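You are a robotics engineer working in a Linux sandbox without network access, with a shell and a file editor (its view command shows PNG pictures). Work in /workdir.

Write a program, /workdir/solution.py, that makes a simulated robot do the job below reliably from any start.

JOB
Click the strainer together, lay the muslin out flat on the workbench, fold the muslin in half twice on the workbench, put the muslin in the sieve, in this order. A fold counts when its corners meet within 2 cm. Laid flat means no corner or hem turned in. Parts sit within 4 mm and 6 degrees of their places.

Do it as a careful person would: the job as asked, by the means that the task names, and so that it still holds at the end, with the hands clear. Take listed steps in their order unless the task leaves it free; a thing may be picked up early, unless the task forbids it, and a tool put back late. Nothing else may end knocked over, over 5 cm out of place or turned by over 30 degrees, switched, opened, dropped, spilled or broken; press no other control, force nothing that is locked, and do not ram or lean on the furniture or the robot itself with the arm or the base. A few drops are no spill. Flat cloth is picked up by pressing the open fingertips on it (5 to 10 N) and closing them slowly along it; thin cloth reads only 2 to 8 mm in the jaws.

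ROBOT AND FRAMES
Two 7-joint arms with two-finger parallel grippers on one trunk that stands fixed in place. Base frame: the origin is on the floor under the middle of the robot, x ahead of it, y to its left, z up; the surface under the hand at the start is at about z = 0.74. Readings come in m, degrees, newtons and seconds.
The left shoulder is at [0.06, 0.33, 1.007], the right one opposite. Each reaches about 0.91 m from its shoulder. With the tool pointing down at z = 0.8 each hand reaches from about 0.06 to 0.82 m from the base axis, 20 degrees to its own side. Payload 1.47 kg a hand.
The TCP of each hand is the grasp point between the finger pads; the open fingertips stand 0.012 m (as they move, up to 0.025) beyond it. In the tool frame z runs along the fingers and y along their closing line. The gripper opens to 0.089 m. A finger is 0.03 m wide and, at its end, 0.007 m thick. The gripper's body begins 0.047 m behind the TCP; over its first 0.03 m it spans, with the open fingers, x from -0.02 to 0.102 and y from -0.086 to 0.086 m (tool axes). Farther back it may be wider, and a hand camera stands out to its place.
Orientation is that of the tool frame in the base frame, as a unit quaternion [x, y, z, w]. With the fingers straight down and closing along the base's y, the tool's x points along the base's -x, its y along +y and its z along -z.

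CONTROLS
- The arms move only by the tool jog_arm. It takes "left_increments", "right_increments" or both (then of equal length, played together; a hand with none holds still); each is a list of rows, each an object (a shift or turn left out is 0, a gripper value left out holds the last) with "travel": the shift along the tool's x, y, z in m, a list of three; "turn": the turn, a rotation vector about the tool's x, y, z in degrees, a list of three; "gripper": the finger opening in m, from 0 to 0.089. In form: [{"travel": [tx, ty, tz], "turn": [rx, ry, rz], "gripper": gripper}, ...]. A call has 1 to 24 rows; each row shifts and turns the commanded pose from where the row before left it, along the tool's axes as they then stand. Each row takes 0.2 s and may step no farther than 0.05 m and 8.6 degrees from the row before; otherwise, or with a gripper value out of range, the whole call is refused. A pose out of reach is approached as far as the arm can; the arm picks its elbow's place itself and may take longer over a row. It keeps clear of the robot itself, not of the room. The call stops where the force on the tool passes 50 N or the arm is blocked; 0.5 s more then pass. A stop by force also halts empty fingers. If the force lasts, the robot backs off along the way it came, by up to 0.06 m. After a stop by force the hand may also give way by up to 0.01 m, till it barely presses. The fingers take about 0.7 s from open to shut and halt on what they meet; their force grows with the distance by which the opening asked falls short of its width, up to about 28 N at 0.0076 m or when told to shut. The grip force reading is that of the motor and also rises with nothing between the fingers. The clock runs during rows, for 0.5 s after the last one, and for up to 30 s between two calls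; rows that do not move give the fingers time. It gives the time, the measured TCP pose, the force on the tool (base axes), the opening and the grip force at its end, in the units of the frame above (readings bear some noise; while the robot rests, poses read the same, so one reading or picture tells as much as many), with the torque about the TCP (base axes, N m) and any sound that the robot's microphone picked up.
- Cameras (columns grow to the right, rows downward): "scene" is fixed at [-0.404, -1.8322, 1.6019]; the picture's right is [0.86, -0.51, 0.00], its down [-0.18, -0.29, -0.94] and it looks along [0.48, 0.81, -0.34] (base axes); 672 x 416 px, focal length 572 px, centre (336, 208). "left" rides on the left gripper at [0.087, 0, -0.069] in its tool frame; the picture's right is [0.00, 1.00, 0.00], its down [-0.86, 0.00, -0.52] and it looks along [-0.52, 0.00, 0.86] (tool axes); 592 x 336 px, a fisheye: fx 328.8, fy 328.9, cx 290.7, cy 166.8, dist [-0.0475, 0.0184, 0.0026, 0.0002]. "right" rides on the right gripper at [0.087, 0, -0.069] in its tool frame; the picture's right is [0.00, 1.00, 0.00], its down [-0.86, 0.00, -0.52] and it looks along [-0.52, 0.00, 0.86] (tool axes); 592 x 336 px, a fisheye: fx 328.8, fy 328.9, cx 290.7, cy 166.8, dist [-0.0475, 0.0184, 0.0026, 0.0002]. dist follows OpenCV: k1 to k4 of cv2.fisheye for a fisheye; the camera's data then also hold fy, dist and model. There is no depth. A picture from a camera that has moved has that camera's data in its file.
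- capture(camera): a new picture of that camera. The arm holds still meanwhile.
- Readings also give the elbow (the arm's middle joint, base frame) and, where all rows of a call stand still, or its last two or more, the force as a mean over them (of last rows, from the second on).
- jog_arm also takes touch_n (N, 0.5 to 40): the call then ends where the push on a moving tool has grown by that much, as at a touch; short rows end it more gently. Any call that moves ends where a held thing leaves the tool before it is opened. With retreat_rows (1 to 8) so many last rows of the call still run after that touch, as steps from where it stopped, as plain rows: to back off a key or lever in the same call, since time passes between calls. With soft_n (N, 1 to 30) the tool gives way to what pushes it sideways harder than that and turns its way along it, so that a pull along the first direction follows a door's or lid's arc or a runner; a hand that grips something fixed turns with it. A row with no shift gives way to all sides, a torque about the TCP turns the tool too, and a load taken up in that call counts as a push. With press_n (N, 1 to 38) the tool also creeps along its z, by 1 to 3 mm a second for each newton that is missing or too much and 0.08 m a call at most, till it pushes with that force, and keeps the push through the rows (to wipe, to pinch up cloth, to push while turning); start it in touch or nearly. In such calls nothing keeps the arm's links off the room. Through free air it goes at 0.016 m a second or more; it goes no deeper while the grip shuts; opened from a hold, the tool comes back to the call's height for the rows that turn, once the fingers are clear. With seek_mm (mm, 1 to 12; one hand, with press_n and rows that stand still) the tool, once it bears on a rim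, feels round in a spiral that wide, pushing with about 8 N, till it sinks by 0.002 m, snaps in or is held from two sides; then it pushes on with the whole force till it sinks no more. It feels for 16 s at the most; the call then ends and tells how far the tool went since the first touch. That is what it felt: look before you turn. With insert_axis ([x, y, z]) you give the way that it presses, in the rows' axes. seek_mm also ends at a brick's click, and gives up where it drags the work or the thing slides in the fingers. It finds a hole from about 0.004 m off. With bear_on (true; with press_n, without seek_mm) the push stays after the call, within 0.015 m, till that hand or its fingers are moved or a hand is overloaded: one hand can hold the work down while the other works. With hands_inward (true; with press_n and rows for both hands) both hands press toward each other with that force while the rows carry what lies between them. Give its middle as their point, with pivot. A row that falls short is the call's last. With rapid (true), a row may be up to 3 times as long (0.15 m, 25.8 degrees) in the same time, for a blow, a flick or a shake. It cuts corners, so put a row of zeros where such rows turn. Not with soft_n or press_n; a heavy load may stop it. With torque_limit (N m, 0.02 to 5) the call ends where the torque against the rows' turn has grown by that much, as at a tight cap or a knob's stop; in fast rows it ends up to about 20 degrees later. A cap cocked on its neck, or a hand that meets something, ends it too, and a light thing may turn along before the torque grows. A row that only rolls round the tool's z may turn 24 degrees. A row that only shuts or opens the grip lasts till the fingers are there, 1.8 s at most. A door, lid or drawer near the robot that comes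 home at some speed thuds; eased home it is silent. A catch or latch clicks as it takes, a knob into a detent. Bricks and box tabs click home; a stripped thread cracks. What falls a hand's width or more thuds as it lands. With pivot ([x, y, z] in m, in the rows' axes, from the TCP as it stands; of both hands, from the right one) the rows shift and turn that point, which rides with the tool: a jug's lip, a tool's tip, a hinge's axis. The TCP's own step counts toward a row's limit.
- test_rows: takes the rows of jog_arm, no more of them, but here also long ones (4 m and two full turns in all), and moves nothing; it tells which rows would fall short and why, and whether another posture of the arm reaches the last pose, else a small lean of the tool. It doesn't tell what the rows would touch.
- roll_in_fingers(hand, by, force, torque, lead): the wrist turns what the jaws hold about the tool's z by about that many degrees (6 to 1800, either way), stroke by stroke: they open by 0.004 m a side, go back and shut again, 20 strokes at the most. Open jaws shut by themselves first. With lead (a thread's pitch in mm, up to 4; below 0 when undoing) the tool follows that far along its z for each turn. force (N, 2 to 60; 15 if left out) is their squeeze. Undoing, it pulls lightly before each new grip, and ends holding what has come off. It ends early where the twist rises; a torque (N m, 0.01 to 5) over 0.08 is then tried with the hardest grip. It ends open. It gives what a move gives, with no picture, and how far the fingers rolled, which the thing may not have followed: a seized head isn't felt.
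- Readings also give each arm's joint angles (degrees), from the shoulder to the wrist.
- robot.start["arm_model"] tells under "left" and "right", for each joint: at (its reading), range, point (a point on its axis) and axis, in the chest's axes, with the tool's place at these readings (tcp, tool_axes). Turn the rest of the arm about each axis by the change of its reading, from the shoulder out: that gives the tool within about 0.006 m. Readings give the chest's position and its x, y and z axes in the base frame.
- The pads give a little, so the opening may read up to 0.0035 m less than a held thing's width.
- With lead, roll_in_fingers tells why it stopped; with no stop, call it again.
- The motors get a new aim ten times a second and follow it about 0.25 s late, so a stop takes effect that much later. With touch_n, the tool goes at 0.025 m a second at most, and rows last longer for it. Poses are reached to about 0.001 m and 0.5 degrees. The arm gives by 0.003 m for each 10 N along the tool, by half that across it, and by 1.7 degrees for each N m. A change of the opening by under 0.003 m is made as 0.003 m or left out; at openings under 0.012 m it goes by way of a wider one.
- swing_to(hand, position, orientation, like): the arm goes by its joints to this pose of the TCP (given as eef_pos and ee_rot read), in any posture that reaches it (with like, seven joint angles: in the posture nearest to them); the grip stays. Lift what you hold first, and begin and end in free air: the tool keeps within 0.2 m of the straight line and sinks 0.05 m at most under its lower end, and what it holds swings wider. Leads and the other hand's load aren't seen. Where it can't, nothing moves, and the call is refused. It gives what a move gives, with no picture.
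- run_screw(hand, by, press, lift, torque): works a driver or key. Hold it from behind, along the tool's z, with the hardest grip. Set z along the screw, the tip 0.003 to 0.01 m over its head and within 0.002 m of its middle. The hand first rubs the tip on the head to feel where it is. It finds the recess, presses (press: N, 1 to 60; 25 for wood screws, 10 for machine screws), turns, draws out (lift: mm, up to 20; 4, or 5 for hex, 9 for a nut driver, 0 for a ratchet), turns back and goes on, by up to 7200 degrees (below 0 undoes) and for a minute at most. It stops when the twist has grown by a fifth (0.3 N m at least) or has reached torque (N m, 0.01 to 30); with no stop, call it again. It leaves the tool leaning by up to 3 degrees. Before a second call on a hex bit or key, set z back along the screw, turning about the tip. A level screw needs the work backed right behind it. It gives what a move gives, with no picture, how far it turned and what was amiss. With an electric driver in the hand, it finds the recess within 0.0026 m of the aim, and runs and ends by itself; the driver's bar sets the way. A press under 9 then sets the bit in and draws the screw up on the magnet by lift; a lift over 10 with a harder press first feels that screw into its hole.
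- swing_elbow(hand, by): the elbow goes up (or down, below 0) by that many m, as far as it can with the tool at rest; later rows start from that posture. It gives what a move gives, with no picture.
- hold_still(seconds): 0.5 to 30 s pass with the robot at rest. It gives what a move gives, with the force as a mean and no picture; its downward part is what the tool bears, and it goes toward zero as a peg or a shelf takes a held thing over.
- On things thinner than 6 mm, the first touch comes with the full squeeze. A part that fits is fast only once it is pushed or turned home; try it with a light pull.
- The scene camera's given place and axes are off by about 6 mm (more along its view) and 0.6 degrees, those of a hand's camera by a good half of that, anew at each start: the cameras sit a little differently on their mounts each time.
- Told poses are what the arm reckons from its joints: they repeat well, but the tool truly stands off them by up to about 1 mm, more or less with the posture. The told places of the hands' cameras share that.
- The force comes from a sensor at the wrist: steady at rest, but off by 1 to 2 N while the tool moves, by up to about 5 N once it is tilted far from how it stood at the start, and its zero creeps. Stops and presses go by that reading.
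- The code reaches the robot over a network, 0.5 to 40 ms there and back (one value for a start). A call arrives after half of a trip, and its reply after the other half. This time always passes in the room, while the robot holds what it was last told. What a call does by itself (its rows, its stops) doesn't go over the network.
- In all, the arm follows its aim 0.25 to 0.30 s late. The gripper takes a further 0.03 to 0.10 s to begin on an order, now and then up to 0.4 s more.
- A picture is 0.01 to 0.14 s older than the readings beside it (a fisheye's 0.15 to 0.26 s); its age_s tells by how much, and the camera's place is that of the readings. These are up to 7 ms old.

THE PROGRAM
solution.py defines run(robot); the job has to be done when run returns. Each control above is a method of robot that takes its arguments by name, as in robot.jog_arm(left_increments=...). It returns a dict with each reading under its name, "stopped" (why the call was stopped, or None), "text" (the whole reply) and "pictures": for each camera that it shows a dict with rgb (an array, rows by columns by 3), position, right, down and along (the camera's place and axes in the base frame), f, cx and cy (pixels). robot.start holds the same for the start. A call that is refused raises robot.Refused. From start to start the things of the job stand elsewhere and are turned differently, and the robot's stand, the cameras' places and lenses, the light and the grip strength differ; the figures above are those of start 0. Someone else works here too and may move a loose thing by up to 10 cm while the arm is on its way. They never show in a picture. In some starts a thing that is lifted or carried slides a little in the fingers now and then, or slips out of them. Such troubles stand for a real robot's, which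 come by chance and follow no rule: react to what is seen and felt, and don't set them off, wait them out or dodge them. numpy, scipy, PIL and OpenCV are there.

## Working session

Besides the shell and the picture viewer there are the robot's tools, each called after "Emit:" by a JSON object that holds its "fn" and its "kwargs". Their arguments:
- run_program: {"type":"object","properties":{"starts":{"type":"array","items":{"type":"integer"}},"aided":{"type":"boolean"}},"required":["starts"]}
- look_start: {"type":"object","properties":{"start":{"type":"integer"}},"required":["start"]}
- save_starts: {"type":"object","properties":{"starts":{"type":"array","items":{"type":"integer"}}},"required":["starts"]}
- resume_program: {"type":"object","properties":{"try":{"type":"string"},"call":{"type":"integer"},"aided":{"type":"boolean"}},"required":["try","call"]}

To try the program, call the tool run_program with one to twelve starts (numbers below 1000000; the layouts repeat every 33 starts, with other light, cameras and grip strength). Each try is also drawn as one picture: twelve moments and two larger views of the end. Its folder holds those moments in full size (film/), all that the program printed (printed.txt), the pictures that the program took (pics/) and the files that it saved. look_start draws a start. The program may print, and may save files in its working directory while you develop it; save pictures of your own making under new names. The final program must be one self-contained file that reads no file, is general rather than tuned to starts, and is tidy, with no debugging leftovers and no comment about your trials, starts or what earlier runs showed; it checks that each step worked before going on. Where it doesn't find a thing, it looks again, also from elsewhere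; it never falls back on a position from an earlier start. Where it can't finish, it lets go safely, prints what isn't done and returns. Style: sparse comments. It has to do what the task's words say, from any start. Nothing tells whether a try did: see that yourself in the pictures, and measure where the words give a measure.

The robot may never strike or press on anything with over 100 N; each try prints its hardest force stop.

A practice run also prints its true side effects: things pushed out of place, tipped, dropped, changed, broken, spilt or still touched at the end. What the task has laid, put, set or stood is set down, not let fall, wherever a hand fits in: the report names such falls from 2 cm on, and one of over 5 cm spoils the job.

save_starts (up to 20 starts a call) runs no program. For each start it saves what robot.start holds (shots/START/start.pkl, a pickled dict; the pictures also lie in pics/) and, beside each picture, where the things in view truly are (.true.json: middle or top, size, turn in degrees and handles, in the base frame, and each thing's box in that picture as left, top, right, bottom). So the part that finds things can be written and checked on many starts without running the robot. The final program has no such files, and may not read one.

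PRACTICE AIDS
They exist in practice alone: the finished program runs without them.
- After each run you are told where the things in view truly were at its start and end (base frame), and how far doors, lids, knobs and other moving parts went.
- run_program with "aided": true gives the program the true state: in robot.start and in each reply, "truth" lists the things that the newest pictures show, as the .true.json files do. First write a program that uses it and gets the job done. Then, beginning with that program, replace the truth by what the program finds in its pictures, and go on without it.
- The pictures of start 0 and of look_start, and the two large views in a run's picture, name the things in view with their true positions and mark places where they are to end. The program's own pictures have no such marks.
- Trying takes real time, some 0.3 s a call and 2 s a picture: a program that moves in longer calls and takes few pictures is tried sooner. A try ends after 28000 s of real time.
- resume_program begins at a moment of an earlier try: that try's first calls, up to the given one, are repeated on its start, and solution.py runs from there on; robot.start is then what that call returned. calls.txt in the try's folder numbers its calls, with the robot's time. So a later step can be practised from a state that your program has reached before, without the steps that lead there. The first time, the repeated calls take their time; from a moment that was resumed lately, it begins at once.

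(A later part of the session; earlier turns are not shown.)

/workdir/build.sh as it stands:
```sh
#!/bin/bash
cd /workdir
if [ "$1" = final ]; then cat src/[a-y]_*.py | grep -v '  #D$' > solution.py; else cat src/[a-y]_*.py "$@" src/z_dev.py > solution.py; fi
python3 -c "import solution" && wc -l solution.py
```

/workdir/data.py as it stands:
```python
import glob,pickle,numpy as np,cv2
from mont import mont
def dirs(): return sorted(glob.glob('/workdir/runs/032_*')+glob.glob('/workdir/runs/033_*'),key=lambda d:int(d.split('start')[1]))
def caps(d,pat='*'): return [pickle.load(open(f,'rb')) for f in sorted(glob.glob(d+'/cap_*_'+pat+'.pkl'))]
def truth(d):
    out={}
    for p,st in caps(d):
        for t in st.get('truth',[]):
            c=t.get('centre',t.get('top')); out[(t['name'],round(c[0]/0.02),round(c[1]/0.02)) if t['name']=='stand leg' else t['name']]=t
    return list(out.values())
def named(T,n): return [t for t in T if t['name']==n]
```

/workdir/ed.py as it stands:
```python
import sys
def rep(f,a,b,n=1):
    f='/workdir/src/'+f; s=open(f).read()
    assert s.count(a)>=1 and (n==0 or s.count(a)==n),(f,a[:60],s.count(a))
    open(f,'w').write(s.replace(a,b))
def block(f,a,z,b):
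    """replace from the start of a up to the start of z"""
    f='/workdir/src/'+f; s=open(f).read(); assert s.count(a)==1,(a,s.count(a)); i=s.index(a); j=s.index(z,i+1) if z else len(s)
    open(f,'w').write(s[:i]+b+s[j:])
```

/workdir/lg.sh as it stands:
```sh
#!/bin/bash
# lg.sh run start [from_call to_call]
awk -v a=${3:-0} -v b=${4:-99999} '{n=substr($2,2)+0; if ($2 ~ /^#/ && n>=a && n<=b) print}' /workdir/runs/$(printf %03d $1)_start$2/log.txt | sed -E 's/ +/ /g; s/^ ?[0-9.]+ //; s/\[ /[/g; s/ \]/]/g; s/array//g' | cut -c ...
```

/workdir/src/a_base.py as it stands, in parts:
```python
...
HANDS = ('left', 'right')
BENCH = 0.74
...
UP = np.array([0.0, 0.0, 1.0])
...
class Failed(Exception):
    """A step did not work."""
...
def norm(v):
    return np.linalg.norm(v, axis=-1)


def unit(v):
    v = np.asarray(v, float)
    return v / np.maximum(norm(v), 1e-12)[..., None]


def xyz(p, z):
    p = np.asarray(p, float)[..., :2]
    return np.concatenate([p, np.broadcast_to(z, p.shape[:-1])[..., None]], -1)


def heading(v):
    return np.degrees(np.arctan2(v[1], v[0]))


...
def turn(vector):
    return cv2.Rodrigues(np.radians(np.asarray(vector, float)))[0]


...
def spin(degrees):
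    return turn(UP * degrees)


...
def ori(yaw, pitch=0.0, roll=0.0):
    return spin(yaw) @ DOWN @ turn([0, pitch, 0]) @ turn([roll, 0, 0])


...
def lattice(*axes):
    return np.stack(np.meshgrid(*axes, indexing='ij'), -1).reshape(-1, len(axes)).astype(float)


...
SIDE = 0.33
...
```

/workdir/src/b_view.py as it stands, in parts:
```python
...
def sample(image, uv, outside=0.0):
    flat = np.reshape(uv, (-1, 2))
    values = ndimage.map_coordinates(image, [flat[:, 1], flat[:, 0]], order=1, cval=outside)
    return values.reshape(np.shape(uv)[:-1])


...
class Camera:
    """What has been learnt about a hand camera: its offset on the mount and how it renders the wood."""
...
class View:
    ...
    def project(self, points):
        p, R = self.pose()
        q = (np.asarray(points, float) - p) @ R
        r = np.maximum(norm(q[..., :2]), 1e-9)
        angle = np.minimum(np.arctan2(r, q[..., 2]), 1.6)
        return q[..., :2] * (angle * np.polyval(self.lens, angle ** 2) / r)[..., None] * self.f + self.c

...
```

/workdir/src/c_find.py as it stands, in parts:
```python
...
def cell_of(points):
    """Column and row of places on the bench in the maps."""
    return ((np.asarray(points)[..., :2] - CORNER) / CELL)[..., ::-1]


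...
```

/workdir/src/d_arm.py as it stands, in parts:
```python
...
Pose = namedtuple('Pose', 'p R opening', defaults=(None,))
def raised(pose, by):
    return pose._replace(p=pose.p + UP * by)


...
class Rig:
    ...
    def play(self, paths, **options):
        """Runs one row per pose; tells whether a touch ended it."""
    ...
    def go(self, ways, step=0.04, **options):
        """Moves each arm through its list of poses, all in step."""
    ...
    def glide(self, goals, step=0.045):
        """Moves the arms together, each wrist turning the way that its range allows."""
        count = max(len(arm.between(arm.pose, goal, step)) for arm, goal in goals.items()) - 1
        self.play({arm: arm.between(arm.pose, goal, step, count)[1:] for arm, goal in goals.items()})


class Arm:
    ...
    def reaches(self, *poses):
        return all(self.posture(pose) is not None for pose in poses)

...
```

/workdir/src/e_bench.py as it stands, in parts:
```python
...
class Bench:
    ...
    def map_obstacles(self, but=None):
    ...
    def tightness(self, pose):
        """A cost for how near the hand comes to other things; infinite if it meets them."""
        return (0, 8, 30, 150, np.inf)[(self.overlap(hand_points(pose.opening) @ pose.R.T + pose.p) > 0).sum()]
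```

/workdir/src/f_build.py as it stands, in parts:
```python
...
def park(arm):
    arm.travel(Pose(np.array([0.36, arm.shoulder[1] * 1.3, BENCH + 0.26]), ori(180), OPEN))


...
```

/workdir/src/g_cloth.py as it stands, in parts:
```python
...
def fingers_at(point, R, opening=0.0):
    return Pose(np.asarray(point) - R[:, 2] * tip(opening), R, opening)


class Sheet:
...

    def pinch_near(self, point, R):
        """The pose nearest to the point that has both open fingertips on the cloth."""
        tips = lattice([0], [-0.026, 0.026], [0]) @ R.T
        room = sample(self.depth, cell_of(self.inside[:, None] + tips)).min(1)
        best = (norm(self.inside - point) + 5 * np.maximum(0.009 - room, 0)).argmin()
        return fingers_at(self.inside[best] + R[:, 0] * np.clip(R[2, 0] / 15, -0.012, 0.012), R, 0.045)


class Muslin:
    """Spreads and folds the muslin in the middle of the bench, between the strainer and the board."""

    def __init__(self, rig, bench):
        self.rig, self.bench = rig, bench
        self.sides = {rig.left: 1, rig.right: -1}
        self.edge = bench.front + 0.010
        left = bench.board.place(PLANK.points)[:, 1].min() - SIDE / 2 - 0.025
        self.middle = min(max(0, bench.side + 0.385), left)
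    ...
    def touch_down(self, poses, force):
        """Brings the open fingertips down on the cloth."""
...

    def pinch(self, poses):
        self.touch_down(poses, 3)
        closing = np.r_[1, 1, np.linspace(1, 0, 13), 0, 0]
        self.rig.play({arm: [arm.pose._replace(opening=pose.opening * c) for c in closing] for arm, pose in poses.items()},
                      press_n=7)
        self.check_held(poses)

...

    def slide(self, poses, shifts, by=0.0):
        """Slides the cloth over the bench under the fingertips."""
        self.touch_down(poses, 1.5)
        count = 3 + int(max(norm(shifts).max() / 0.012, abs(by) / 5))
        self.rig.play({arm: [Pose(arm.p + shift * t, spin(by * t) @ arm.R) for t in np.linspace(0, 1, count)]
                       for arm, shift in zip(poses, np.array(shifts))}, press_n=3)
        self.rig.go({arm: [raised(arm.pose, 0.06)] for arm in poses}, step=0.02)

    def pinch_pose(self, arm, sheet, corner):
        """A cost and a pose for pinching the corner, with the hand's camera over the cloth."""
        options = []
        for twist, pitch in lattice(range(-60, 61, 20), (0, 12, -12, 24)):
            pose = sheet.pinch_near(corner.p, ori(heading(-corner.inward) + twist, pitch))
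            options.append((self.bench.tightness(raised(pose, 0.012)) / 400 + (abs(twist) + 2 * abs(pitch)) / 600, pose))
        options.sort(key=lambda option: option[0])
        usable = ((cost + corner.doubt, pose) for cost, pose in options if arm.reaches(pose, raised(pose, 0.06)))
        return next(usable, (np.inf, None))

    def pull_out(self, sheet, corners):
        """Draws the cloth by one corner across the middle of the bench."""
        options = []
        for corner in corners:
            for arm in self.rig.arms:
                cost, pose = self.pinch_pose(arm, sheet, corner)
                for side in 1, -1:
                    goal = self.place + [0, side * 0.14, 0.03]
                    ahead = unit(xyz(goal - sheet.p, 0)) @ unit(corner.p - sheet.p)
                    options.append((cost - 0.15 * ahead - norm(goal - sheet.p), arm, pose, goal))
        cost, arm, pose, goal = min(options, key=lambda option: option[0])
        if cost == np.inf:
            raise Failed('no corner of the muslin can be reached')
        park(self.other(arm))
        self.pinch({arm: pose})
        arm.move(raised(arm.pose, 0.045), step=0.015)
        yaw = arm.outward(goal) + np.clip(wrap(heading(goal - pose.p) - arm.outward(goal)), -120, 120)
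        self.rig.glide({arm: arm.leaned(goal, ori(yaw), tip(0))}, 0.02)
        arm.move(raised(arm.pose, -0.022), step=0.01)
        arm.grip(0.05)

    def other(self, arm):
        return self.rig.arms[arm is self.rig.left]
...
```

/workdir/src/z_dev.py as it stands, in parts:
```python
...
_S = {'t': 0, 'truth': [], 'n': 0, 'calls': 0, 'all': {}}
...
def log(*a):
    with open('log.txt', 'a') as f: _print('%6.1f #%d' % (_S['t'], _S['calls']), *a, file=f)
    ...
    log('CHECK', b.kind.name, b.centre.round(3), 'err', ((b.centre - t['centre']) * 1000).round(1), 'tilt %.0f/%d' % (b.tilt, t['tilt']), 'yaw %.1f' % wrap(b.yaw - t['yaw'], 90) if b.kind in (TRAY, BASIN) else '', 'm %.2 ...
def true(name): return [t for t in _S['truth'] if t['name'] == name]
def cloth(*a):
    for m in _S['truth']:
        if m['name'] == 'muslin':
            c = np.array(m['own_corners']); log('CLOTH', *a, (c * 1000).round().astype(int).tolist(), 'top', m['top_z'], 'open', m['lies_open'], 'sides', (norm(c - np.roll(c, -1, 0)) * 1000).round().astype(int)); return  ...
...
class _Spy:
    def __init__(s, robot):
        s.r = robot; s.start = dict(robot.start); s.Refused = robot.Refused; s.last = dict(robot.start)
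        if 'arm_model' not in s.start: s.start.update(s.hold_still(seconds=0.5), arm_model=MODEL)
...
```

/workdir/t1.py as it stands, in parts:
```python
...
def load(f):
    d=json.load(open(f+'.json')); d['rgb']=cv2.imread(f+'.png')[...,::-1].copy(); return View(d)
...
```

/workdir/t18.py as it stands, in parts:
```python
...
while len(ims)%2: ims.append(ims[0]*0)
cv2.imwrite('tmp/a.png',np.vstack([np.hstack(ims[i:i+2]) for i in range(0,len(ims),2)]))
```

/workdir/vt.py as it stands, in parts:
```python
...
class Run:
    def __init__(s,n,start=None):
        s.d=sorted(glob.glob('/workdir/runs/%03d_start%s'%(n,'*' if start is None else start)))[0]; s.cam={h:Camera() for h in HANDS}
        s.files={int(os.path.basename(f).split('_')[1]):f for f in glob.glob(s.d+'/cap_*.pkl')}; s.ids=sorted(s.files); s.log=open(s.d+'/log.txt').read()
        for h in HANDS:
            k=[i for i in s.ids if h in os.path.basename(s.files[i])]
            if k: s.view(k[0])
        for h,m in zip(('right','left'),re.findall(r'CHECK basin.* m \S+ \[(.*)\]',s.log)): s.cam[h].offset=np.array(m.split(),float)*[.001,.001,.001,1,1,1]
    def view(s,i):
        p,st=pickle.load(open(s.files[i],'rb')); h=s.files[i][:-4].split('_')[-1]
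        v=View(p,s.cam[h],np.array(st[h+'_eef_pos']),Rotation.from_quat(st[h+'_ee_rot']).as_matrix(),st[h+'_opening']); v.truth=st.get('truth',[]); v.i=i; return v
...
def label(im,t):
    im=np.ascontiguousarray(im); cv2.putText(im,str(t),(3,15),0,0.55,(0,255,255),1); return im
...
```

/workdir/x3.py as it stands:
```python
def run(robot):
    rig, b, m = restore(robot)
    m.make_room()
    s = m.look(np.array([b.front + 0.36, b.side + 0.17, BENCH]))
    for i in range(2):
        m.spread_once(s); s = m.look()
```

```bash
cd /workdir; for i in 004 005 006 007 008 009; do echo == $i; cut -c1-200 runs/$i*/printed.txt | head -8; done; awk '/^def run/,0' runs/009*/solution.py | cut -c1-200 | head -40
```

```text
== 004
CLOTH {'centre': [0.611, -0.288, 0.76], 'top_z': 0.802, 'own_corners': [[0.703, -0.225, 0.741], [0.667, -0.337, 0.741], [0.616, -0.435, 0.761], [0.49, -0.223, 0.759]], 'lies_open': 0.33} sides [0.118 
   left swing [ 0.4504 -0.0001  0.9202] err [ 0.4 -0.1  0.2] [ 39.  -1.   0. 135.  22.  24. 141.] [ 33.  -1.   6. 135.  22.  24. 140.] t 6.5
   !! None ['taken']
Traceback (most recent call last):
== 005
CLOTH {'centre': [0.611, -0.288, 0.76], 'top_z': 0.802, 'own_corners': [[0.703, -0.225, 0.741], [0.667, -0.337, 0.741], [0.616, -0.435, 0.761], [0.49, -0.223, 0.759]], 'lies_open': 0.33} sides [0.118 
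   left swing [0.45   0.     0.9197] err [ 0.   0.  -0.3] [ 39.  -1.   0. 135.  22.  24. 141.] [ 29.  -1.  10. 135.  22.  24. 140.] t 6.5
   right at [ 0.6676 -0.3121  0.9007] err [ 0.6 -0.1  0.7] [0.2 0.  0.2] [ 15  31 -18  87  10  64 -94] F [0.3, -0.1, 0.0] g 0.0888 0.0 t 9.4 wall 10
   right at [ 0.668 -0.312  0.825] err [1.  0.  0.3] [-0.5 -0.  -0.3] [ 16  36 -18  92  13  53 -97] F [0.1, -0.1, -0.1] g 0.0295 0.1 t 11.2 wall 13
   right at [ 0.6668 -0.3112  0.7748] err [-0.2  0.8  0.1] [ 0.3 -0.2  0.1] [ 15  41 -16  92  14  49 -96] F [-0.3, 0.6, 0.5] g 0.0295 0.1 t 12.1 wall 17
   !! stopped in row 5 (right hand): the force on the tool changed by as much as was asked; the commanded pose now lies on the row's line, as far along as the tool got ["stopped in row 5 (right hand):
   right at [ 0.6668 -0.3125  0.7699] err [-0.2 -0.5 15.2] [0.3 0.  0.2] [ 14  42 -16  93  14  48 -97] F [0.0, 0.1, 1.2] g 0.0295 0.0 t 13.7 wall 24
   right at [ 0.6675 -0.3119  0.7705] err [0.7 0.6 0.6] [-0.5  0.  -0.1] [ 14  42 -16  93  14  47 -97] F [0.5, -0.1, 7.2] g 0.0029 18.6 t 18.7 wall 39
== 006
CLOTH 0.0 [[703, -225, 741], [667, -337, 741], [616, -435, 761], [490, -223, 759]] {'top_z': 0.802, 'lies_open': 0.33} sides [118 112 247 214] 0.0888 0.0888
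CLOTH 12.5 [[703, -225, 741], [667, -337, 741], [622, -436, 742], [490, -223, 759]] {'top_z': 0.802, 'lies_open': 0.33} sides [118 109 251 214] 0.0888 0.0019
CLOTH 14.3 [[703, -225, 741], [667, -337, 741], [621, -435, 787], [490, -223, 759]] {'top_z': 0.802, 'lies_open': 0.32} sides [118 118 251 214] 0.0888 0.0019
CLOTH 17.6 [[533, -221, 775], [503, -249, 900], [579, -301, 1175], [519, -321, 921]] {'top_z': 1.189, 'lies_open': 0.09} sides [132 290 262 178] 0.0888 0.0019
CLOTH 19.8 [[491, 90, 772], [453, 49, 895], [525, -24, 1186], [471, -26, 908]] {'top_z': 1.192, 'lies_open': 0.1} sides [135 309 283 180] 0.0888 0.0019
CLOTH 25.2 [[504, 5, 741], [438, 15, 741], [290, -82, 777], [401, 2, 741]] {'top_z': 0.791, 'lies_open': 0.29} sides [ 67 181 144 103] 0.0888 0.0019
== 007
CLOTH 0.0 [[703, -225, 741], [667, -337, 741], [616, -435, 761], [490, -223, 759]] {'top_z': 0.802, 'lies_open': 0.33} sides [118 112 247 214] 0.0888 0.0888
CLOTH 16.6 [[706, -225, 741], [667, -337, 741], [609, -438, 762], [490, -223, 751]] {'top_z': 0.802, 'lies_open': 0.33} sides [119 118 246 216] 0.0888 0.0079
CLOTH 20.0 [[706, -193, 741], [638, -293, 741], [570, -320, 778], [445, -113, 745]] {'top_z': 0.798, 'lies_open': 0.37} sides [121  82 244 273] 0.0888 0.0019
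CLOTH 24.3 [[639, -5, 744], [576, -106, 741], [475, -143, 772], [366, 106, 742]] {'top_z': 0.794, 'lies_open': 0.4} sides [119 112 273 295] 0.0888 0.0019
CLOTH 29.2 [[639, -6, 741], [577, -104, 741], [477, -143, 772], [364, 135, 743]] {'top_z': 0.793, 'lies_open': 0.43} sides [116 112 301 309] 0.0888 0.0888
== 008
CLOTH 29.2 [[639, -6, 741], [577, -104, 741], [477, -143, 772], [364, 135, 743]] {'top_z': 0.793, 'lies_open': 0.43} sides [116 112 301 309] 0.0888 0.0888
CLOTH 47.0 [[639, -6, 742], [577, -104, 741], [476, -144, 771], [362, 136, 741]] {'top_z': 0.793, 'lies_open': 0.42} sides [116 113 304 311] 0.0 0.0888
CLOTH 48.2 [[639, -6, 742], [577, -104, 741], [477, -144, 771], [361, 138, 742]] {'top_z': 0.793, 'lies_open': 0.43} sides [116 112 306 313] 0.0 0.0888
CLOTH 56.2 [[639, -6, 742], [576, -105, 741], [477, -132, 757], [358, 133, 741]] {'top_z': 0.792, 'lies_open': 0.43} sides [117 104 291 314] 0.0 0.0019
CLOTH 60.0 [[614, 32, 741], [489, -136, 786], [494, -116, 1086], [472, -138, 762]] {'top_z': 1.086, 'lies_open': 0.18} sides [214 301 325 222] 0.0 0.0019
0.01 [ 0.1 -0.1 -0.2] [ 0.   0.2 -0.3]
0.02 [-0.1 -0.2 -0.1] [ 0.1  0.2 -0.2]
0.025 [ 0.  -0.1 -0.3] [ 0.1  0.2 -0.2]
== 009
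CLOTH 29.2 [[639, -6, 741], [577, -104, 741], [477, -143, 772], [364, 135, 743]] {'top_z': 0.793, 'lies_open': 0.43} sides [116 112 301 309] 0.0888 0.0888
CLOTH 43.1 [[640, -3, 743], [577, -104, 741], [464, -146, 770], [363, 138, 741]] {'top_z': 0.793, 'lies_open': 0.42} sides [119 124 303 311] 0.0 0.0888
CLOTH 51.6 [[640, 6, 744], [577, -104, 741], [448, -146, 768], [366, 134, 755]] {'top_z': 0.791, 'lies_open': 0.42} sides [127 138 292 303] 0.0019 0.0888
CLOTH 52.8 [[640, 4, 742], [576, -105, 741], [411, -131, 772], [401, 159, 786]] {'top_z': 0.791, 'lies_open': 0.42} sides [126 170 291 288] 0.0019 0.0888
CLOTH 65.7 [[640, 4, 742], [576, -105, 741], [407, -141, 745], [401, 159, 786]] {'top_z': 0.79, 'lies_open': 0.41} sides [126 173 303 288] 0.0019 0.0019
CLOTH 69.6 [[527, 162, 778], [534, -110, 784], [477, -132, 1074], [481, 148, 1089]] {'top_z': 1.089, 'lies_open': 0.18} sides [272 296 280 315] 0.0019 0.0019
0.01 [-0.1 -0.1 -0.2] [ 0.   0.2 -0.1]
0.02 [ 0.1 -5.4 -0.3] [-0.2  5.4 -0.2]
def run(robot):
    b = Bot(robot)
    b.cap('right')
    c = b.cloth()
    b.move('right', [0.45, -0.2, 0.95], ori(-90))
    xy = c[3][:2] + np.array([0.018, -0.018])
    b.move('left', xyz(xy, 0.95), ori(60))
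    b.move('left', xyz(xy, 0.9), ori(135))
    for w in (0.035, 0.045, 0.055):
        pinch(b, 'left', xy, ori(135), w)
        if b.s['left_opening'] > 0.001: break
        b.move('left', b.pos('left') + UP * 0.03)
    b.move('left', [0.42, 0.14, 0.80], step=0.02)
    b.cap('left'); c = b.cloth()
    xy = c[2][:2] + np.array([0.0, 0.02])
    pinch(b, 'right', xy, ori(-100), 0.035)
    b.go({'left': [([0.45, 0.13, 0.85], ori(135)), ([0.5, 0.13, 1.1], ori(135))], 'right': [([0.45, -0.11, 0.85], ori(-135)), ([0.5, -0.11, 1.1], ori(-135))]}, step=0.025)
    b.cap('scene'); b.cloth()
    for d in (0.01, 0.02, 0.025):
        b.go({'left': [([0.5, 0.13 + d, 1.1],)], 'right': [([0.5, -0.11 - d, 1.1],)]}, step=0.005)
        print(d, b.force('left'), b.force('right'))
    b.cap('scene'); b.cloth(); b.cap('left')
    L = about([0, 1, 0], -20)
    b.go({'left': [([0.66, 0.15, 1.09], L @ ori(135))], 'right': [([0.66, -0.13, 1.09], L @ ori(-135))]}, step=0.015)
    b.cap('scene'); b.cloth()
    b.go({'left': [([0.64, 0.17, 1.03], L @ ori(135)), ([0.42, 0.17, 0.82], ori(135)), ([0.38, 0.17, 0.78], ori(135))], 'right': [([0.64, -0.11, 1.03], L @ ori(-135)), ([0.42, -0.11, 0.82], ori(-135))
    b.cap('scene'); b.cloth()
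```

```bash
cd /workdir; python3 - <<'E'
from ed import *
block('g_cloth.py','    def pinch(self, poses):',None,'''    def slide(self, poses, shifts, by=0.0):
        """Slides the cloth over the bench under the open fingertips."""
        self.touch_down(poses, 1.5)
        count = 3 + int(max(norm(shifts).max() / 0.012, abs(by) / 5))
        self.rig.play({arm: [Pose(arm.p + shift * t, spin(by * t) @ arm.R) for t in np.linspace(0, 1, count)]
                       for arm, shift in zip(poses, np.array(shifts))}, press_n=3)
        self.rig.go({arm: [raised(arm.pose, 0.06)] for arm in poses}, step=0.02)

    def pinch(self, poses):
        self.touch_down(poses, 3)
        closing = np.r_[1, 1, np.linspace(1, 0, 13), 0, 0]
        self.rig.play({arm: [arm.pose._replace(opening=pose.opening * c) for c in closing] for arm, pose in poses.items()},
                      press_n=7)
        self.check_held(poses)

    def check_held(self, arms):
        if not all(arm.holding for arm in arms):
            raise Failed('the muslin is not in the fingers')

    def on_corner(self, arm, sheet, corner, pitches):
        """A cost and a pose with both fingertips on the corner and the hand's camera over the cloth."""
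        options = []
        for twist, pitch in lattice(range(-60, 61, 20), pitches):
            pose = sheet.pinch_near(corner.p, ori(heading(-corner.inward) + twist, pitch))
            options.append((self.bench.tightness(raised(pose, 0.012)) / 400 + (abs(twist) + 2 * abs(pitch)) / 600, pose))
        options.sort(key=lambda option: option[0])
        usable = ((cost + corner.doubt, pose) for cost, pose in options if arm.reaches(pose, raised(pose, 0.06)))
        return next(usable, (np.inf, None))

    def pull_out(self, sheet, corners):
        """Draws the cloth by one corner across the middle of the bench."""
        options = []
        for corner in corners:
            for arm in self.rig.arms:
                cost, pose = self.on_corner(arm, sheet, corner, (0, 12, -12, 24, 36))
                for side in 1, -1:
                    goal = self.place + [-0.05, side * 0.14, 0]
                    ahead = unit(goal - sheet.p) @ unit(corner.p - sheet.p)
                    options.append((cost - 0.15 * ahead - norm(goal - sheet.p), arm, pose, goal))
        cost, arm, pose, goal = min(options, key=lambda option: option[0])
        if cost == np.inf:
            raise Failed('no corner of the muslin can be reached')
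        park(self.other(arm))
        self.slide({arm: pose}, [xyz(goal - pose.p, 0)])

    def other(self, arm):
        return self.rig.arms[arm is self.rig.left]

    def hang_and_lay(self, poses):
        """Lifts the cloth by two corners, draws it taut, and lays it down toward the robot and over the edge."""
        rig = self.rig

        def hands(x, z, lean=0):
            return {arm: fingers_at((x, self.middle + side * half, BENCH + z), turn([0, -lean, 0]) @ ori(110 * side))
                    for arm, side in self.sides.items()}

        self.pinch(poses)
        half = 0.128
        rig.go({arm: [raised(arm.pose, 0.06)] for arm in poses}, step=0.02)
        rig.glide(hands(self.edge + 0.22, 0.16), 0.025)
        rig.glide(hands(self.edge + 0.24, 0.34), 0.025)
        half = 0.16
        taut = rig.go({arm: [pose] for arm, pose in hands(self.edge + 0.24, 0.34).items()}, step=0.0015, touch_n=2)
        half = (rig.left.p[1] - rig.right.p[1]) / 2 - 0.002
        log('taut', taut, half), snap()  #D
        far = min(self.edge + 0.42, 0.77)
        way = [hands(far, 0.33, 24), hands(far - 0.02, 0.27, 24), hands(self.edge + 0.09, 0.05), hands(self.edge - 0.03, 0.006)]
        rig.go({arm: [poses[arm] for poses in way] for arm in rig.arms}, step=0.018)
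        rig.go({arm: [arm.pose._replace(opening=0.05)] * 4 + [raised(arm.pose, 0.06)] for arm in rig.arms}, step=0.02)

    def spread_once(self, sheet):
        rig = self.rig
        self.bench.map_obstacles()
        corners = sheet.corners()
        log('corners', [((c.p[:2] * 1000).round().astype(int).tolist(), round(heading(c.inward)), round(c.doubt, 2)) for c in corners])  #D
        lefts, rights = ([self.on_corner(arm, sheet, corner, [0]) for corner in corners] for arm in rig.arms)
        pairs = [(a + b + 0.1 * (1 - unit(left.p - right.p)[1]), {rig.left: left, rig.right: right})
                 for a, left in lefts for b, right in rights
                 if a + b < np.inf and 0.22 < norm(left.p - right.p) < 0.32 and left.p[1] > right.p[1] + 0.08]
        if pairs:
            self.hang_and_lay(min(pairs, key=lambda pair: pair[0])[1])
        else:
            self.pull_out(sheet, corners)


''')
rep('z_dev.py',"def true(name)","def snap(*cams):\n    for c in cams or ('scene',): _S['robot'].capture(camera=c)\n    cloth('snap')\ndef true(name)")
rep('z_dev.py',"s.r = robot; ","_S['robot'] = s; s.r = robot; ")
E
./build.sh state.py x3.py
```

```text
1640 solution.py
```

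Emit:
{"fn": "resume_program", "kwargs": {"try": "038_start18", "call": 235, "aided": true}}

```text
start 18: the program ran to its end; ended at 500 s after 63 calls; force stops 0; side effects: none; picture: runs/045_start18/film.png
truly, at the start (base frame, m): catch basin middle [0.517, -0.324, 0.758], turned -87.0 degrees; mesh tray middle [0.683, 0.333, 0.773], turned -84.0 degrees; drain plug middle [0.46, 0.353, 0.766], turned -125.0 degrees; stand leg middle [0.4, 0.287, 0.751], turned 95.0 degrees; stand leg middle [0.533, 0.351, 0.79], turned -51.0 degrees; stand leg middle [0.518, 0.294, 0.79], turned 28.0 degrees; stand leg middle [0.588, 0.066, 0.781], turned -146.0 degrees; muslin middle [0.761, -0.338, 0.759], its own corners [[0.853, -0.275, 0.741], [0.817, -0.387, 0.741], [0.768, -0.489, 0.752], [0.63, -0.271, 0.742]], 35% lying open; workbench top [0.78, 0.25, 0.74], turned -90.0 degrees; sieve top [0.683, 0.333, 0.767], turned -84.0 degrees; strainer board middle [0.623, 0.327, 0.751], turned -84.0 degrees
truly, at the end (base frame, m): catch basin middle [0.482, -0.381, 0.758], turned -90.0 degrees; mesh tray middle [0.482, -0.381, 0.84], turned -89.0 degrees; stand leg middle [0.564, -0.299, 0.787], turned -133.0 degrees; stand leg middle [0.4, -0.3, 0.787], turned -81.0 degrees; stand leg middle [0.565, -0.463, 0.787], turned -1.0 degrees; stand leg middle [0.401, -0.464, 0.787], turned -175.0 degrees; muslin middle [0.488, 0.019, 0.74], its own corners [[0.647, 0.107, 0.741], [0.658, -0.107, 0.741], [0.364, -0.145, 0.693], [0.436, 0.097, 0.741]], 67% lying open; workbench top [0.78, 0.25, 0.74], turned -90.0 degrees; sieve top [0.482, -0.381, 0.835], turned -89.0 degrees; strainer board middle [0.623, 0.327, 0.751], turned -84.0 degrees
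```

```bash
cd /workdir; W=240 ./lg.sh 45 18 36
```

```text
#36 . r [0.6415 -0.2956 0.7682] [-4 44 8 85 -1 62 21] F [0.0, 0.3, 0.9] g 0.0453 0.1 {'touch_n': 1.5}
#37 . r [0.5715 -0.0434 0.7683] [17 44 12 88 0 58 44] F [-0.6, 0.2, 0.8] g 0.0453 0.4 {'press_n': 3}
#38 . r [0.5235 0.1318 0.7676] [34 56 13 66 0 65 60] F [-0.5, -0.2, 2.7] g 0.0456 0.6 {'press_n': 3}
#39 . r [0.5226 0.1312 0.8267] [34 51 13 64 0 71 60] F [-0.4, 0.3, 0.0] g 0.0453 0.1 
#40 . l [0.3623 0.4288 0.9962] [-30 -32 10 141 6 71 -24] F [0.1, 0.5, 0.4] g 0.0888 0.0 
#40 . r [0.5238 0.1317 0.929] [34 49 13 52 1 86 62] F [-0.6, 0.3, 0.3] g 0.0453 0.0 
#41 . l [0.57 0.1559 1.1304] [-7 6 10 92 40 82 -93] F [-0.1, 0.5, 0.7] g 0.0888 0.2 
#41 . r [0.5702 -0.1707 1.1302] [-19 7 20 92 39 82 -94] F [-0.5, 0.3, -0.1] g 0.0888 0.1 
#44 CLOTH look [0.619 -0.037] [0.327 0.289] yaw -20.3 area 0.567 [3. 35. 48. 144.] [[754, -82, 741], [738, -181, 741], [418, -116, 741], [562, 141, 742]] top 0.781 open 0.56 sides [100 327 295 294]
#44 corners [([750, -84], -159, 0.07), ([418, -114], 23, 0.03), ([562, 138], -105, 0.14), ([752, -142], -176, 0.24), ([506, 110], -46, 0.39)]
#45 . l [0.5556 0.104 0.9237] [11 17 15 104 -5 60 -77] F [0.2, 0.1, 0.6] g 0.0447 0.0 
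#45 . r [0.4502 -0.1023 0.9248] [-5 -1 35 125 0 56 7] F [-0.5, 0.3, 0.1] g 0.0447 0.0 
#46 . l [0.5556 0.1036 0.8035] [12 27 13 110 -9 44 -74] F [0.2, 0.1, 0.4] g 0.0447 0.1 
#46 . r [0.4491 -0.0998 0.8028] [-5 15 35 132 -14 37 18] F [-0.2, 0.1, 0.6] g 0.0447 0.0 
#47 . l [0.5562 0.1041 0.7766] [12 30 13 110 -10 41 -74] F [0.0, 0.1, 0.6] g 0.0447 0.1 {'touch_n': 4}
#47 . r [0.4505 -0.1001 0.7773] [-3 19 32 132 -18 34 21] F [-0.4, 0.2, 0.3] g 0.0447 0.1 {'touch_n': 4}
#48 . l [0.5562 0.1041 0.7656] [12 32 13 110 -10 39 -73] F [0.3, -0.1, 1.7] g 0.0447 0.1 {'touch_n': 3}
#49 . r [0.4508 -0.1002 0.7651] [-2 21 31 132 -20 32 22] F [-0.2, 0.5, 0.7] g 0.0447 0.3 {'touch_n': 3}
#50 . l [0.557 0.1026 0.7662] [12 32 13 110 -10 39 -73] F [-0.5, -0.5, 6.7] g 0.0015 19.8 {'press_n': 7}
#50 . r [0.4518 -0.0987 0.7658] [-1 21 31 132 -21 32 22] F [-0.2, 1.7, 6.5] g 0.0021 17.4 {'press_n': 7}
#51 . l [0.5557 0.1039 0.8219] [11 25 14 109 -8 46 -75] F [-0.8, -0.7, 0.4] g 0.0015 20.5 
#51 . r [0.4504 -0.0996 0.8213] [-5 12 36 131 -11 40 16] F [0.4, 1.8, 0.0] g 0.0021 17.9 
#52 . l [0.6097 0.1119 0.9265] [14 25 9 90 -4 64 -47] F [-0.9, -9.3, 0.5] g 0.0015 19.6 
#52 . r [0.6096 -0.1305 0.9248] [-10 28 37 92 -18 66 -39] F [0.3, 10.3, 0.3] g 0.0021 17.6 
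#53 . l [0.629 0.1155 1.1024] [16 33 9 49 -5 98 -48] F [-0.8, -14.7, -0.1] g 0.0015 20.0 
#53 . r [0.6291 -0.1303 1.1035] [1 35 35 50 -19 99 -42] F [0.1, 15.7, -0.4] g 0.0021 17.7 
#54 . l [0.6294 0.1195 1.1027] [16 33 9 50 -5 98 -48] F [-0.3, -5.7, 0.3] g 0.0015 19.7 {'touch_n': 2}
#54 . r [0.6305 -0.1344 1.1044] [1 35 35 50 -19 100 -43] F [-0.2, 6.6, 0.3] g 0.0021 17.6 {'touch_n': 2}
#54 taut True 0.12495
#55 CLOTH snap [[614, 100, 817], [649, -100, 806], [620, -164, 1090], [615, 83, 1023]] top 1.099 open 0.13 sides [203 293 256 207]
#56 . l [0.5773 0.1195 0.8948] [15 16 9 112 -9 45 -40] F [-0.1, -4.8, 0.1] g 0.0015 20.2 
#56 . r [0.5778 -0.1337 0.8947] [-12 18 37 112 -20 46 -34] F [0.1, 5.4, 0.5] g 0.0021 17.8 
#57 . l [0.363 0.1191 0.7721] [19 5 15 150 -4 26 -31] F [-0.1, -4.6, 0.4] g 0.0015 19.2 
#57 . r [0.3641 -0.1337 0.7695] [-11 6 43 151 -10 25 -29] F [0.1, 5.2, 0.8] g 0.0021 17.3 
#58 . l [0.3613 0.121 0.8312] [19 -6 16 148 2 38 -36] F [-0.2, 0.2, 0.2] g 0.0504 0.0 
#58 . r [0.3627 -0.1353 0.8286] [-10 -9 44 150 10 37 -44] F [-0.6, 0.5, 0.8] g 0.0495 0.0 
#59 . l [0.361 0.1209 0.9292] [20 -17 14 140 5 57 -38] F [0.2, 0.4, 0.0] g 0.0504 0.0 
#59 . r [0.3623 -0.1349 0.9298] [-6 -23 36 142 15 58 -49] F [-0.4, 0.1, 0.2] g 0.0495 0.0 
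#60 . l [0.5704 0.1567 1.1308] [12 6 -11 92 43 83 -94] F [0.0, 0.4, 0.5] g 0.0888 0.0 
#60 . r [0.5693 -0.1705 1.1311] [-10 6 11 92 40 83 -94] F [-0.7, -0.1, 0.2] g 0.0885 0.1 
#63 CLOTH look [0.512 0.006] [0.28 0.274] yaw 4.7 area 0.633 [1. 26. 16. 9.] [[647, 107, 741], [658, -107, 741], [364, -145, 693], [436, 97, 741]] top 0.764 open 0.67 sides [214 300 257 211]
#63 END wall 172 cpu 3
```

```bash
cd /workdir; cat > t19.py <<'E'
# top views of cloth looks:  t19.py run start id_of_right_picture...   (s<id> = scene picture, r<id> raw)
import sys
from vt import *
n,s=map(int,sys.argv[1:3]); r=Run.__new__(Run)
r.d=sorted(glob.glob('/workdir/runs/%03d_start%d'%(n,s)))[0]; r.cam={h:Camera() for h in HANDS}
r.files={int(os.path.basename(f).split('_')[1]):f for f in glob.glob(r.d+'/cap_*.pkl')}
ims=[]; P=400
for a in sys.argv[3:]:
    if a[0] in 'sr':
        p,st=pickle.load(open(r.files[int(a[1:])],'rb')); im=np.array(p['rgb'])[...,::-1].astype(np.uint8)
        im=im[40:340,200:500] if a[0]=='s' else im[:,128:464]
        ims.append(label(cv2.resize(im,(P,P),interpolation=cv2.INTER_CUBIC),a)); continue
    v=r.view(int(a)); t=[t for t in v.truth if t['name']=='muslin']
    c=np.array(t[0]['centre']) if t else v.pose()[0]+v.pose()[1][:,2]*(v.pose()[0][2]-BENCH)/-v.pose()[1][2,2]
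    k=0.46/P; ij=np.moveaxis(np.mgrid[:P,:P],0,-1); uv=v.project(xyz(c[:2]-(ij-P/2)*k,BENCH+0.002)).astype(np.float32)
    im=cv2.remap(v.rgb[...,::-1].astype(np.uint8),uv[...,0],uv[...,1],cv2.INTER_CUBIC)
    for i,q in enumerate(t[0]['own_corners'] if t else []):
        x,y=((c[:2]-q[:2])/k+P/2).astype(int)[::-1]; cv2.circle(im,(int(x),int(y)),2,(0,0,255),-1); cv2.putText(im,str(i),(int(x)+4,int(y)),0,0.4,(255,0,0),1)
    ims.append(label(im,a))
W=min(len(ims),4 if len(ims)!=6 and len(ims)!=5 else 3)
while len(ims)%W: ims.append(ims[0]*0)
cv2.imwrite('tmp/a.png',np.vstack([np.hstack(ims[i:i+W]) for i in range(0,len(ims),W)]))
E
python3 t19.py 45 18 31 44 s55 63
```

```text
(no output)
```

View /workdir/tmp/a.png

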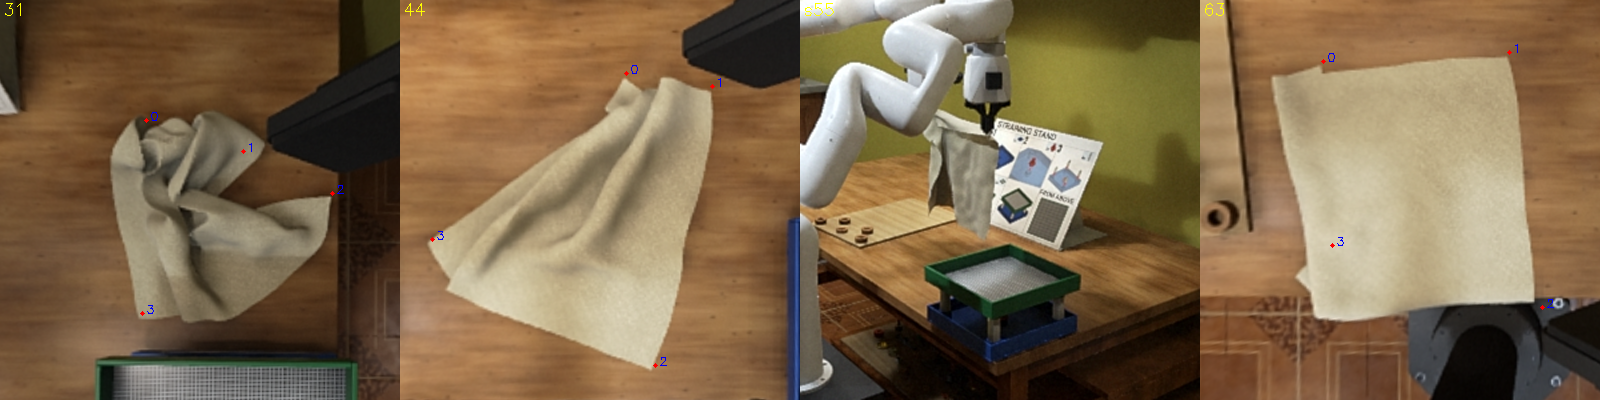

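```bash
cd /workdir; python3 - <<'E'
from ed import *
block('g_cloth.py','    def pinch_near(','class Muslin','''    def hold_near(self, point, R, opening):
        """The pose nearest to the point that has both fingertips on the cloth."""
        tips = np.outer([-1, 1], R[:, 1] * (opening / 2 + 0.003))
        room = sample(self.depth, cell_of(self.inside[:, None] + tips)).min(1)
        best = (norm(self.inside - point) + 5 * np.maximum(0.012 - opening / 10 - room, 0)).argmin()
        return fingers_at(self.inside[best] + R[:, 0] * np.clip(R[2, 0] / 15, -0.012, 0.012), R, opening)


''')
rep('g_cloth.py',"def on_corner(self, arm, sheet, corner, pitches):","def on_corner(self, arm, sheet, corner, opening, pitches):")
rep('g_cloth.py',"sheet.pinch_near(corner.p, ori(heading(-corner.inward) + twist, pitch))","sheet.hold_near(corner.p, ori(heading(-corner.inward) + twist, pitch), opening)")
rep('g_cloth.py',"corner, (0, 12, -12, 24, 36))","corner, 0, (0, 12, -12, -20, 24, 36))")
rep('g_cloth.py',"corner, [0])","corner, 0.045, [0])")
block('g_cloth.py','        pairs = [','        if pairs:','''        pairs = [(a + b + 3 * abs(norm(one.p - two.p) - SIDE) + 0.05 * (1 - unit(left.p - right.p)[1]), left, right)
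                 for one, (a, left) in zip(corners, lefts) for two, (b, right) in zip(corners, rights)
                 if a + b < np.inf and 0.26 < norm(one.p - two.p) < SIDE + 0.02 and left.p[1] > right.p[1] - 0.03]
''')
rep('g_cloth.py',"self.hang_and_lay(min(pairs, key=lambda pair: pair[0])[1])","self.hang_and_lay(dict(zip(rig.arms, min(pairs, key=lambda pair: pair[0])[1:])))")
rep('g_cloth.py',"        half = 0.128\n","        half = min(norm(rig.left.p - rig.right.p) / 2 - 0.004, 0.128)\n")
rep('g_cloth.py',"hands(far, 0.33, 24), hands(far - 0.02, 0.27, 24), hands(self.edge + 0.09, 0.05)","hands(far, 0.325, 24), hands(far - 0.07, 0.26, 24), hands(self.edge + 0.07, 0.04)")
rep('g_cloth.py',"""for arm in rig.arms}, step=0.02)

    def spread_once""","""for arm in rig.arms}, step=0.02)
        self.slide(self.palms(self.edge + 0.22, self.middle), [(0.085, 0, 0)] * 2)

    def palms(self, x, y):
        return {arm: self.palm(arm, np.array([x, y + side * 0.112, BENCH])) for arm, side in self.sides.items()}

    def palm(self, arm, point):
        poses = (fingers_at(point, ori(180, pitch), 0.06) for pitch in (0, 12, -12, 24))
        return next(pose for pose in poses if arm.reaches(pose._replace(p=pose.p + [0.08, 0, 0.06])))

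    def spread_once""")
E
./build.sh state.py x3.py; grep -n "" runs/045_start18/calls.txt | sed -n 258,268p
```

```text
1648 solution.py
258:258 418.7 s jog_arm
259:259 419.7 s hold_still
260:260 419.7 s capture
261:261 420.9 s jog_arm
262:262 426.3 s jog_arm
263:263 427.2 s jog_arm
264:264 428.2 s hold_still
265:265 428.2 s capture
266:266 428.2 s capture
267:267 433.5 s jog_arm
268:268 437.2 s jog_arm
```

```bash
cd /workdir; sed -i '/m.make_room/d' x3.py; ./build.sh state.py x3.py
```

```text
1647 solution.py
```

Emit:
{"fn": "resume_program", "kwargs": {"try": "045_start18", "call": 266, "aided": true}}

```text
start 18: the program ran to its end; ended at 540 s after 49 calls; force stops 0; side effects: none; picture: runs/046_start18/film.png
truly, at the start (base frame, m): catch basin middle [0.517, -0.324, 0.758], turned -87.0 degrees; mesh tray middle [0.683, 0.333, 0.773], turned -84.0 degrees; drain plug middle [0.46, 0.353, 0.766], turned -125.0 degrees; stand leg middle [0.4, 0.287, 0.751], turned 95.0 degrees; stand leg middle [0.533, 0.351, 0.79], turned -51.0 degrees; stand leg middle [0.518, 0.294, 0.79], turned 28.0 degrees; stand leg middle [0.588, 0.066, 0.781], turned -146.0 degrees; muslin middle [0.761, -0.338, 0.759], its own corners [[0.853, -0.275, 0.741], [0.817, -0.387, 0.741], [0.768, -0.489, 0.752], [0.63, -0.271, 0.742]], 35% lying open; workbench top [0.78, 0.25, 0.74], turned -90.0 degrees; sieve top [0.683, 0.333, 0.767], turned -84.0 degrees; strainer board middle [0.623, 0.327, 0.751], turned -84.0 degrees
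truly, at the end (base frame, m): catch basin middle [0.483, -0.382, 0.758], turned -90.0 degrees; mesh tray middle [0.483, -0.383, 0.84], turned -90.0 degrees; drain plug middle [0.483, -0.382, 0.763], turned -169.0 degrees; stand leg middle [0.566, -0.301, 0.787], turned -133.0 degrees; stand leg middle [0.402, -0.3, 0.787], turned -82.0 degrees; stand leg middle [0.565, -0.465, 0.787], turned -2.0 degrees; stand leg middle [0.401, -0.464, 0.787], turned -176.0 degrees; muslin middle [0.422, 0.053, 0.746], its own corners [[0.396, 0.153, 0.743], [0.544, 0.1, 0.741], [0.37, -0.16, 0.74], [0.451, 0.052, 0.741]], 39% lying open; workbench top [0.78, 0.25, 0.74], turned -90.0 degrees; sieve top [0.483, -0.383, 0.835], turned -90.0 degrees; strainer board middle [0.623, 0.327, 0.751], turned -84.0 degrees
```

```bash
cd /workdir; W=240 ./lg.sh 46 18 | grep -v -E 'F \[.*g 0.0[4-8]'
```

```text
#7 CLOTH look [0.744 -0.37] [0.244 0.232] yaw -85.6 area 0.353 [18. 26. 69. 73.] [[853, -275, 741], [817, -387, 741], [768, -489, 752], [630, -271, 742]] top 0.802 open 0.35 sides [118 114 258 223]
#7 corners [([768, -490], 133, 0.07), ([844, -264], -120, 0.03), ([630, -272], -38, 0.1), ([824, -420], 81, 0.17), ([862, -386], 166, 0.31)]
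#9 . r [0.765 -0.3224 0.9721] [-6 42 1 61 22 69 71] F [-0.1, 0.1, 0.9] g 0.0 22.8 
#10 . r [0.8087 -0.2843 0.9268] [6 51 -11 54 24 62 131] F [-0.4, -0.1, 0.6] g 0.0 22.4 
#11 . r [0.8363 -0.2798 0.8063] [4 68 -9 43 25 56 130] F [-0.5, 0.1, 0.3] g 0.0 22.6 
#12 . r [0.8358 -0.2797 0.7804] [4 70 -9 43 25 53 130] F [-0.2, 0.2, 0.5] g 0.0 22.5 {'touch_n': 4}
#13 . r [0.8366 -0.2799 0.7709] [4 71 -8 44 26 52 130] F [-0.4, -0.3, 1.0] g 0.0 22.5 {'touch_n': 1.5}
#14 . r [0.6747 -0.0693 0.7707] [31 43 -10 97 29 24 141] F [-0.2, -0.1, 3.5] g 0.0 22.4 {'press_n': 3}
#15 . r [0.5221 0.1309 0.7708] [64 42 -19 102 25 20 170] F [-0.2, -0.8, 3.3] g 0.0 22.5 {'press_n': 3}
#16 . r [0.5222 0.1314 0.8297] [71 37 -29 102 28 27 168] F [-0.1, 0.4, 0.0] g 0.0 22.6 
#17 . r [0.5227 0.1315 0.8784] [40 28 6 101 -8 31 15] F [-0.5, 0.3, 0.3] g 0.0 22.5 
#18 . r [0.5231 0.1312 0.9273] [11 31 41 97 -33 42 -147] F [-0.3, 0.3, 0.3] g 0.0 22.3 
#19 . r [0.523 0.1314 0.9293] [10 31 43 97 -33 43 -154] F [-0.2, 0.1, 0.0] g 0.0 22.6 
#23 CLOTH look [0.603 -0.003] [0.317 0.218] yaw -82.0 area 0.418 [33. 88. 55. 9.] [[518, 150, 741], [689, 50, 741], [735, -134, 744], [508, -99, 742]] top 0.779 open 0.42 sides [198 190 230 249]
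#23 corners [([512, 144], -73, 0.13), ([732, -136], 158, 0.09), ([696, 76], -151, 0.07), ([508, -98], 36, 0.25), ([564, 118], -119, 0.38), ([550, -130], 60, 0.43)]
#29 . l [0.5497 0.1114 0.7677] [10 30 15 113 -12 38 -87] F [-0.2, 0.1, 6.8] g 0.0021 28.1 {'press_n': 7}
#29 . r [0.7327 -0.1358 0.7646] [3 65 28 54 -27 66 -131] F [-0.8, -1.1, 6.7] g 0.0012 27.9 {'press_n': 7}
#30 . l [0.5482 0.1123 0.8234] [8 24 17 112 -10 46 -89] F [0.0, 0.5, 0.3] g 0.0021 27.9 
#30 . r [0.7317 -0.1349 0.8206] [3 61 28 53 -26 71 -132] F [-0.5, 0.3, 0.1] g 0.0012 28.2 
#31 . l [0.6109 0.1202 0.9238] [13 25 9 91 -4 64 -46] F [-0.3, 0.2, 0.1] g 0.0021 27.9 
#31 . r [0.6106 -0.1355 0.9242] [4 25 19 92 -9 65 -45] F [0.0, 0.5, 0.2] g 0.0012 27.9 
#32 . l [0.6302 0.1214 1.1052] [15 33 10 48 -5 99 -48] F [-0.2, 0.5, 0.4] g 0.0021 28.1 
#32 . r [0.6301 -0.1365 1.1043] [8 32 19 52 -10 97 -47] F [-0.3, 0.3, 0.0] g 0.0012 27.8 
#33 . l [0.6296 0.1526 1.1046] [12 29 9 55 -4 96 -50] F [-0.2, 0.5, 0.3] g 0.0021 28.1 {'touch_n': 2}
#33 . r [0.629 -0.1678 1.104] [5 28 19 57 -9 96 -50] F [-0.3, 0.8, 0.1] g 0.0012 27.4 {'touch_n': 2}
#33 taut False 0.1582
#34 CLOTH snap [[600, 143, 1026], [674, 93, 886], [632, -160, 1078], [606, 82, 907]] top 1.106 open 0.17 sides [166 320 297 134]
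#35 . l [0.562 0.1493 0.902] [12 10 9 120 -8 41 -43] F [0.0, 0.6, 0.2] g 0.0021 27.6 
#35 . r [0.563 -0.1661 0.9011] [1 9 18 121 -10 41 -44] F [-0.1, 0.3, 0.4] g 0.0012 27.7 
#36 . l [0.359 0.1486 0.7711] [16 2 15 154 -1 24 -38] F [-0.2, 0.5, 0.6] g 0.0021 27.6 
#36 . r [0.3604 -0.1657 0.769] [5 1 24 156 -1 23 -40] F [-0.6, 0.4, 0.2] g 0.0012 28.1 
#49 CLOTH look [0.469 0.023] [0.346 0.17] yaw -90.0 area 0.333 [10. 66. 0. 126.] [[396, 153, 743], [544, 100, 741], [370, -160, 740], [451, 52, 741]] top 0.773 open 0.39 sides [157 313 227 115]
#49 END wall 245 cpu 3
```

```bash
cd /workdir; python3 - <<'E'
from ed import *
rep('g_cloth.py','''    def hold_near(''','''    def doubt_of_hem(self, a, b):
        """How unlike one whole straight hem the border between two points is."""
        length = norm(b - a)
        aside = (self.rim - a) @ np.cross(UP, unit(b - a))
        bulge = min(aside.max(), -aside.min())
        bay = norm(np.linspace(a, b, 20)[:, None] - self.rim).min(1).max()
        return 3 * abs(length - SIDE) + 5 * max(bulge, bay) if 0.26 < length < SIDE + 0.02 and bulge < 0.035 else np.inf

    def hold_near(''')
block('g_cloth.py','        pairs = [','        else:\n            self.pull_out','''        pairs = [(a + b + sheet.doubt_of_hem(one.p, two.p) + 0.05 * (1 - unit(left.p - right.p)[1]), left, right)
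                 for one, (a, left) in zip(corners, lefts) for two, (b, right) in zip(corners, rights)
                 if a + b < np.inf and left.p[1] > right.p[1] - 0.03]
        cost, *poses = min(pairs, key=lambda pair: pair[0], default=[np.inf])
        log('pair', cost)  #D
        if cost < 0.9:
            self.hang_and_lay(dict(zip(rig.arms, poses)))
''')
rep('g_cloth.py',"cost - 0.15 * ahead","cost - 0.5 * ahead")
rep('g_cloth.py',"0.012)) / 400","0.012)) / 800")
E
./build.sh state.py x3.py
```

```text
1657 solution.py
```

Emit:
{"fn": "resume_program", "kwargs": {"try": "045_start18", "call": 266, "aided": true}}

```text
start 18: the program ran to its end; ended at 525 s after 46 calls; force stops 0; side effects: none; picture: runs/047_start18/film.png
truly, at the start (base frame, m): catch basin middle [0.517, -0.324, 0.758], turned -87.0 degrees; mesh tray middle [0.683, 0.333, 0.773], turned -84.0 degrees; drain plug middle [0.46, 0.353, 0.766], turned -125.0 degrees; stand leg middle [0.4, 0.287, 0.751], turned 95.0 degrees; stand leg middle [0.533, 0.351, 0.79], turned -51.0 degrees; stand leg middle [0.518, 0.294, 0.79], turned 28.0 degrees; stand leg middle [0.588, 0.066, 0.781], turned -146.0 degrees; muslin middle [0.761, -0.338, 0.759], its own corners [[0.853, -0.275, 0.741], [0.817, -0.387, 0.741], [0.768, -0.489, 0.752], [0.63, -0.271, 0.742]], 35% lying open; workbench top [0.78, 0.25, 0.74], turned -90.0 degrees; sieve top [0.683, 0.333, 0.767], turned -84.0 degrees; strainer board middle [0.623, 0.327, 0.751], turned -84.0 degrees
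truly, at the end (base frame, m): catch basin middle [0.483, -0.382, 0.758], turned -90.0 degrees; mesh tray middle [0.483, -0.383, 0.84], turned -90.0 degrees; drain plug middle [0.483, -0.382, 0.763], turned -169.0 degrees; stand leg middle [0.566, -0.301, 0.787], turned -133.0 degrees; stand leg middle [0.402, -0.3, 0.787], turned -82.0 degrees; stand leg middle [0.565, -0.465, 0.787], turned -2.0 degrees; stand leg middle [0.401, -0.464, 0.787], turned -176.0 degrees; muslin middle [0.567, 0.002, 0.741], its own corners [[0.731, 0.172, 0.741], [0.737, -0.155, 0.741], [0.405, -0.169, 0.749], [0.393, 0.163, 0.741]], 99% lying open; workbench top [0.78, 0.25, 0.74], turned -90.0 degrees; sieve top [0.483, -0.383, 0.835], turned -90.0 degrees; strainer board middle [0.623, 0.327, 0.751], turned -84.0 degrees
```

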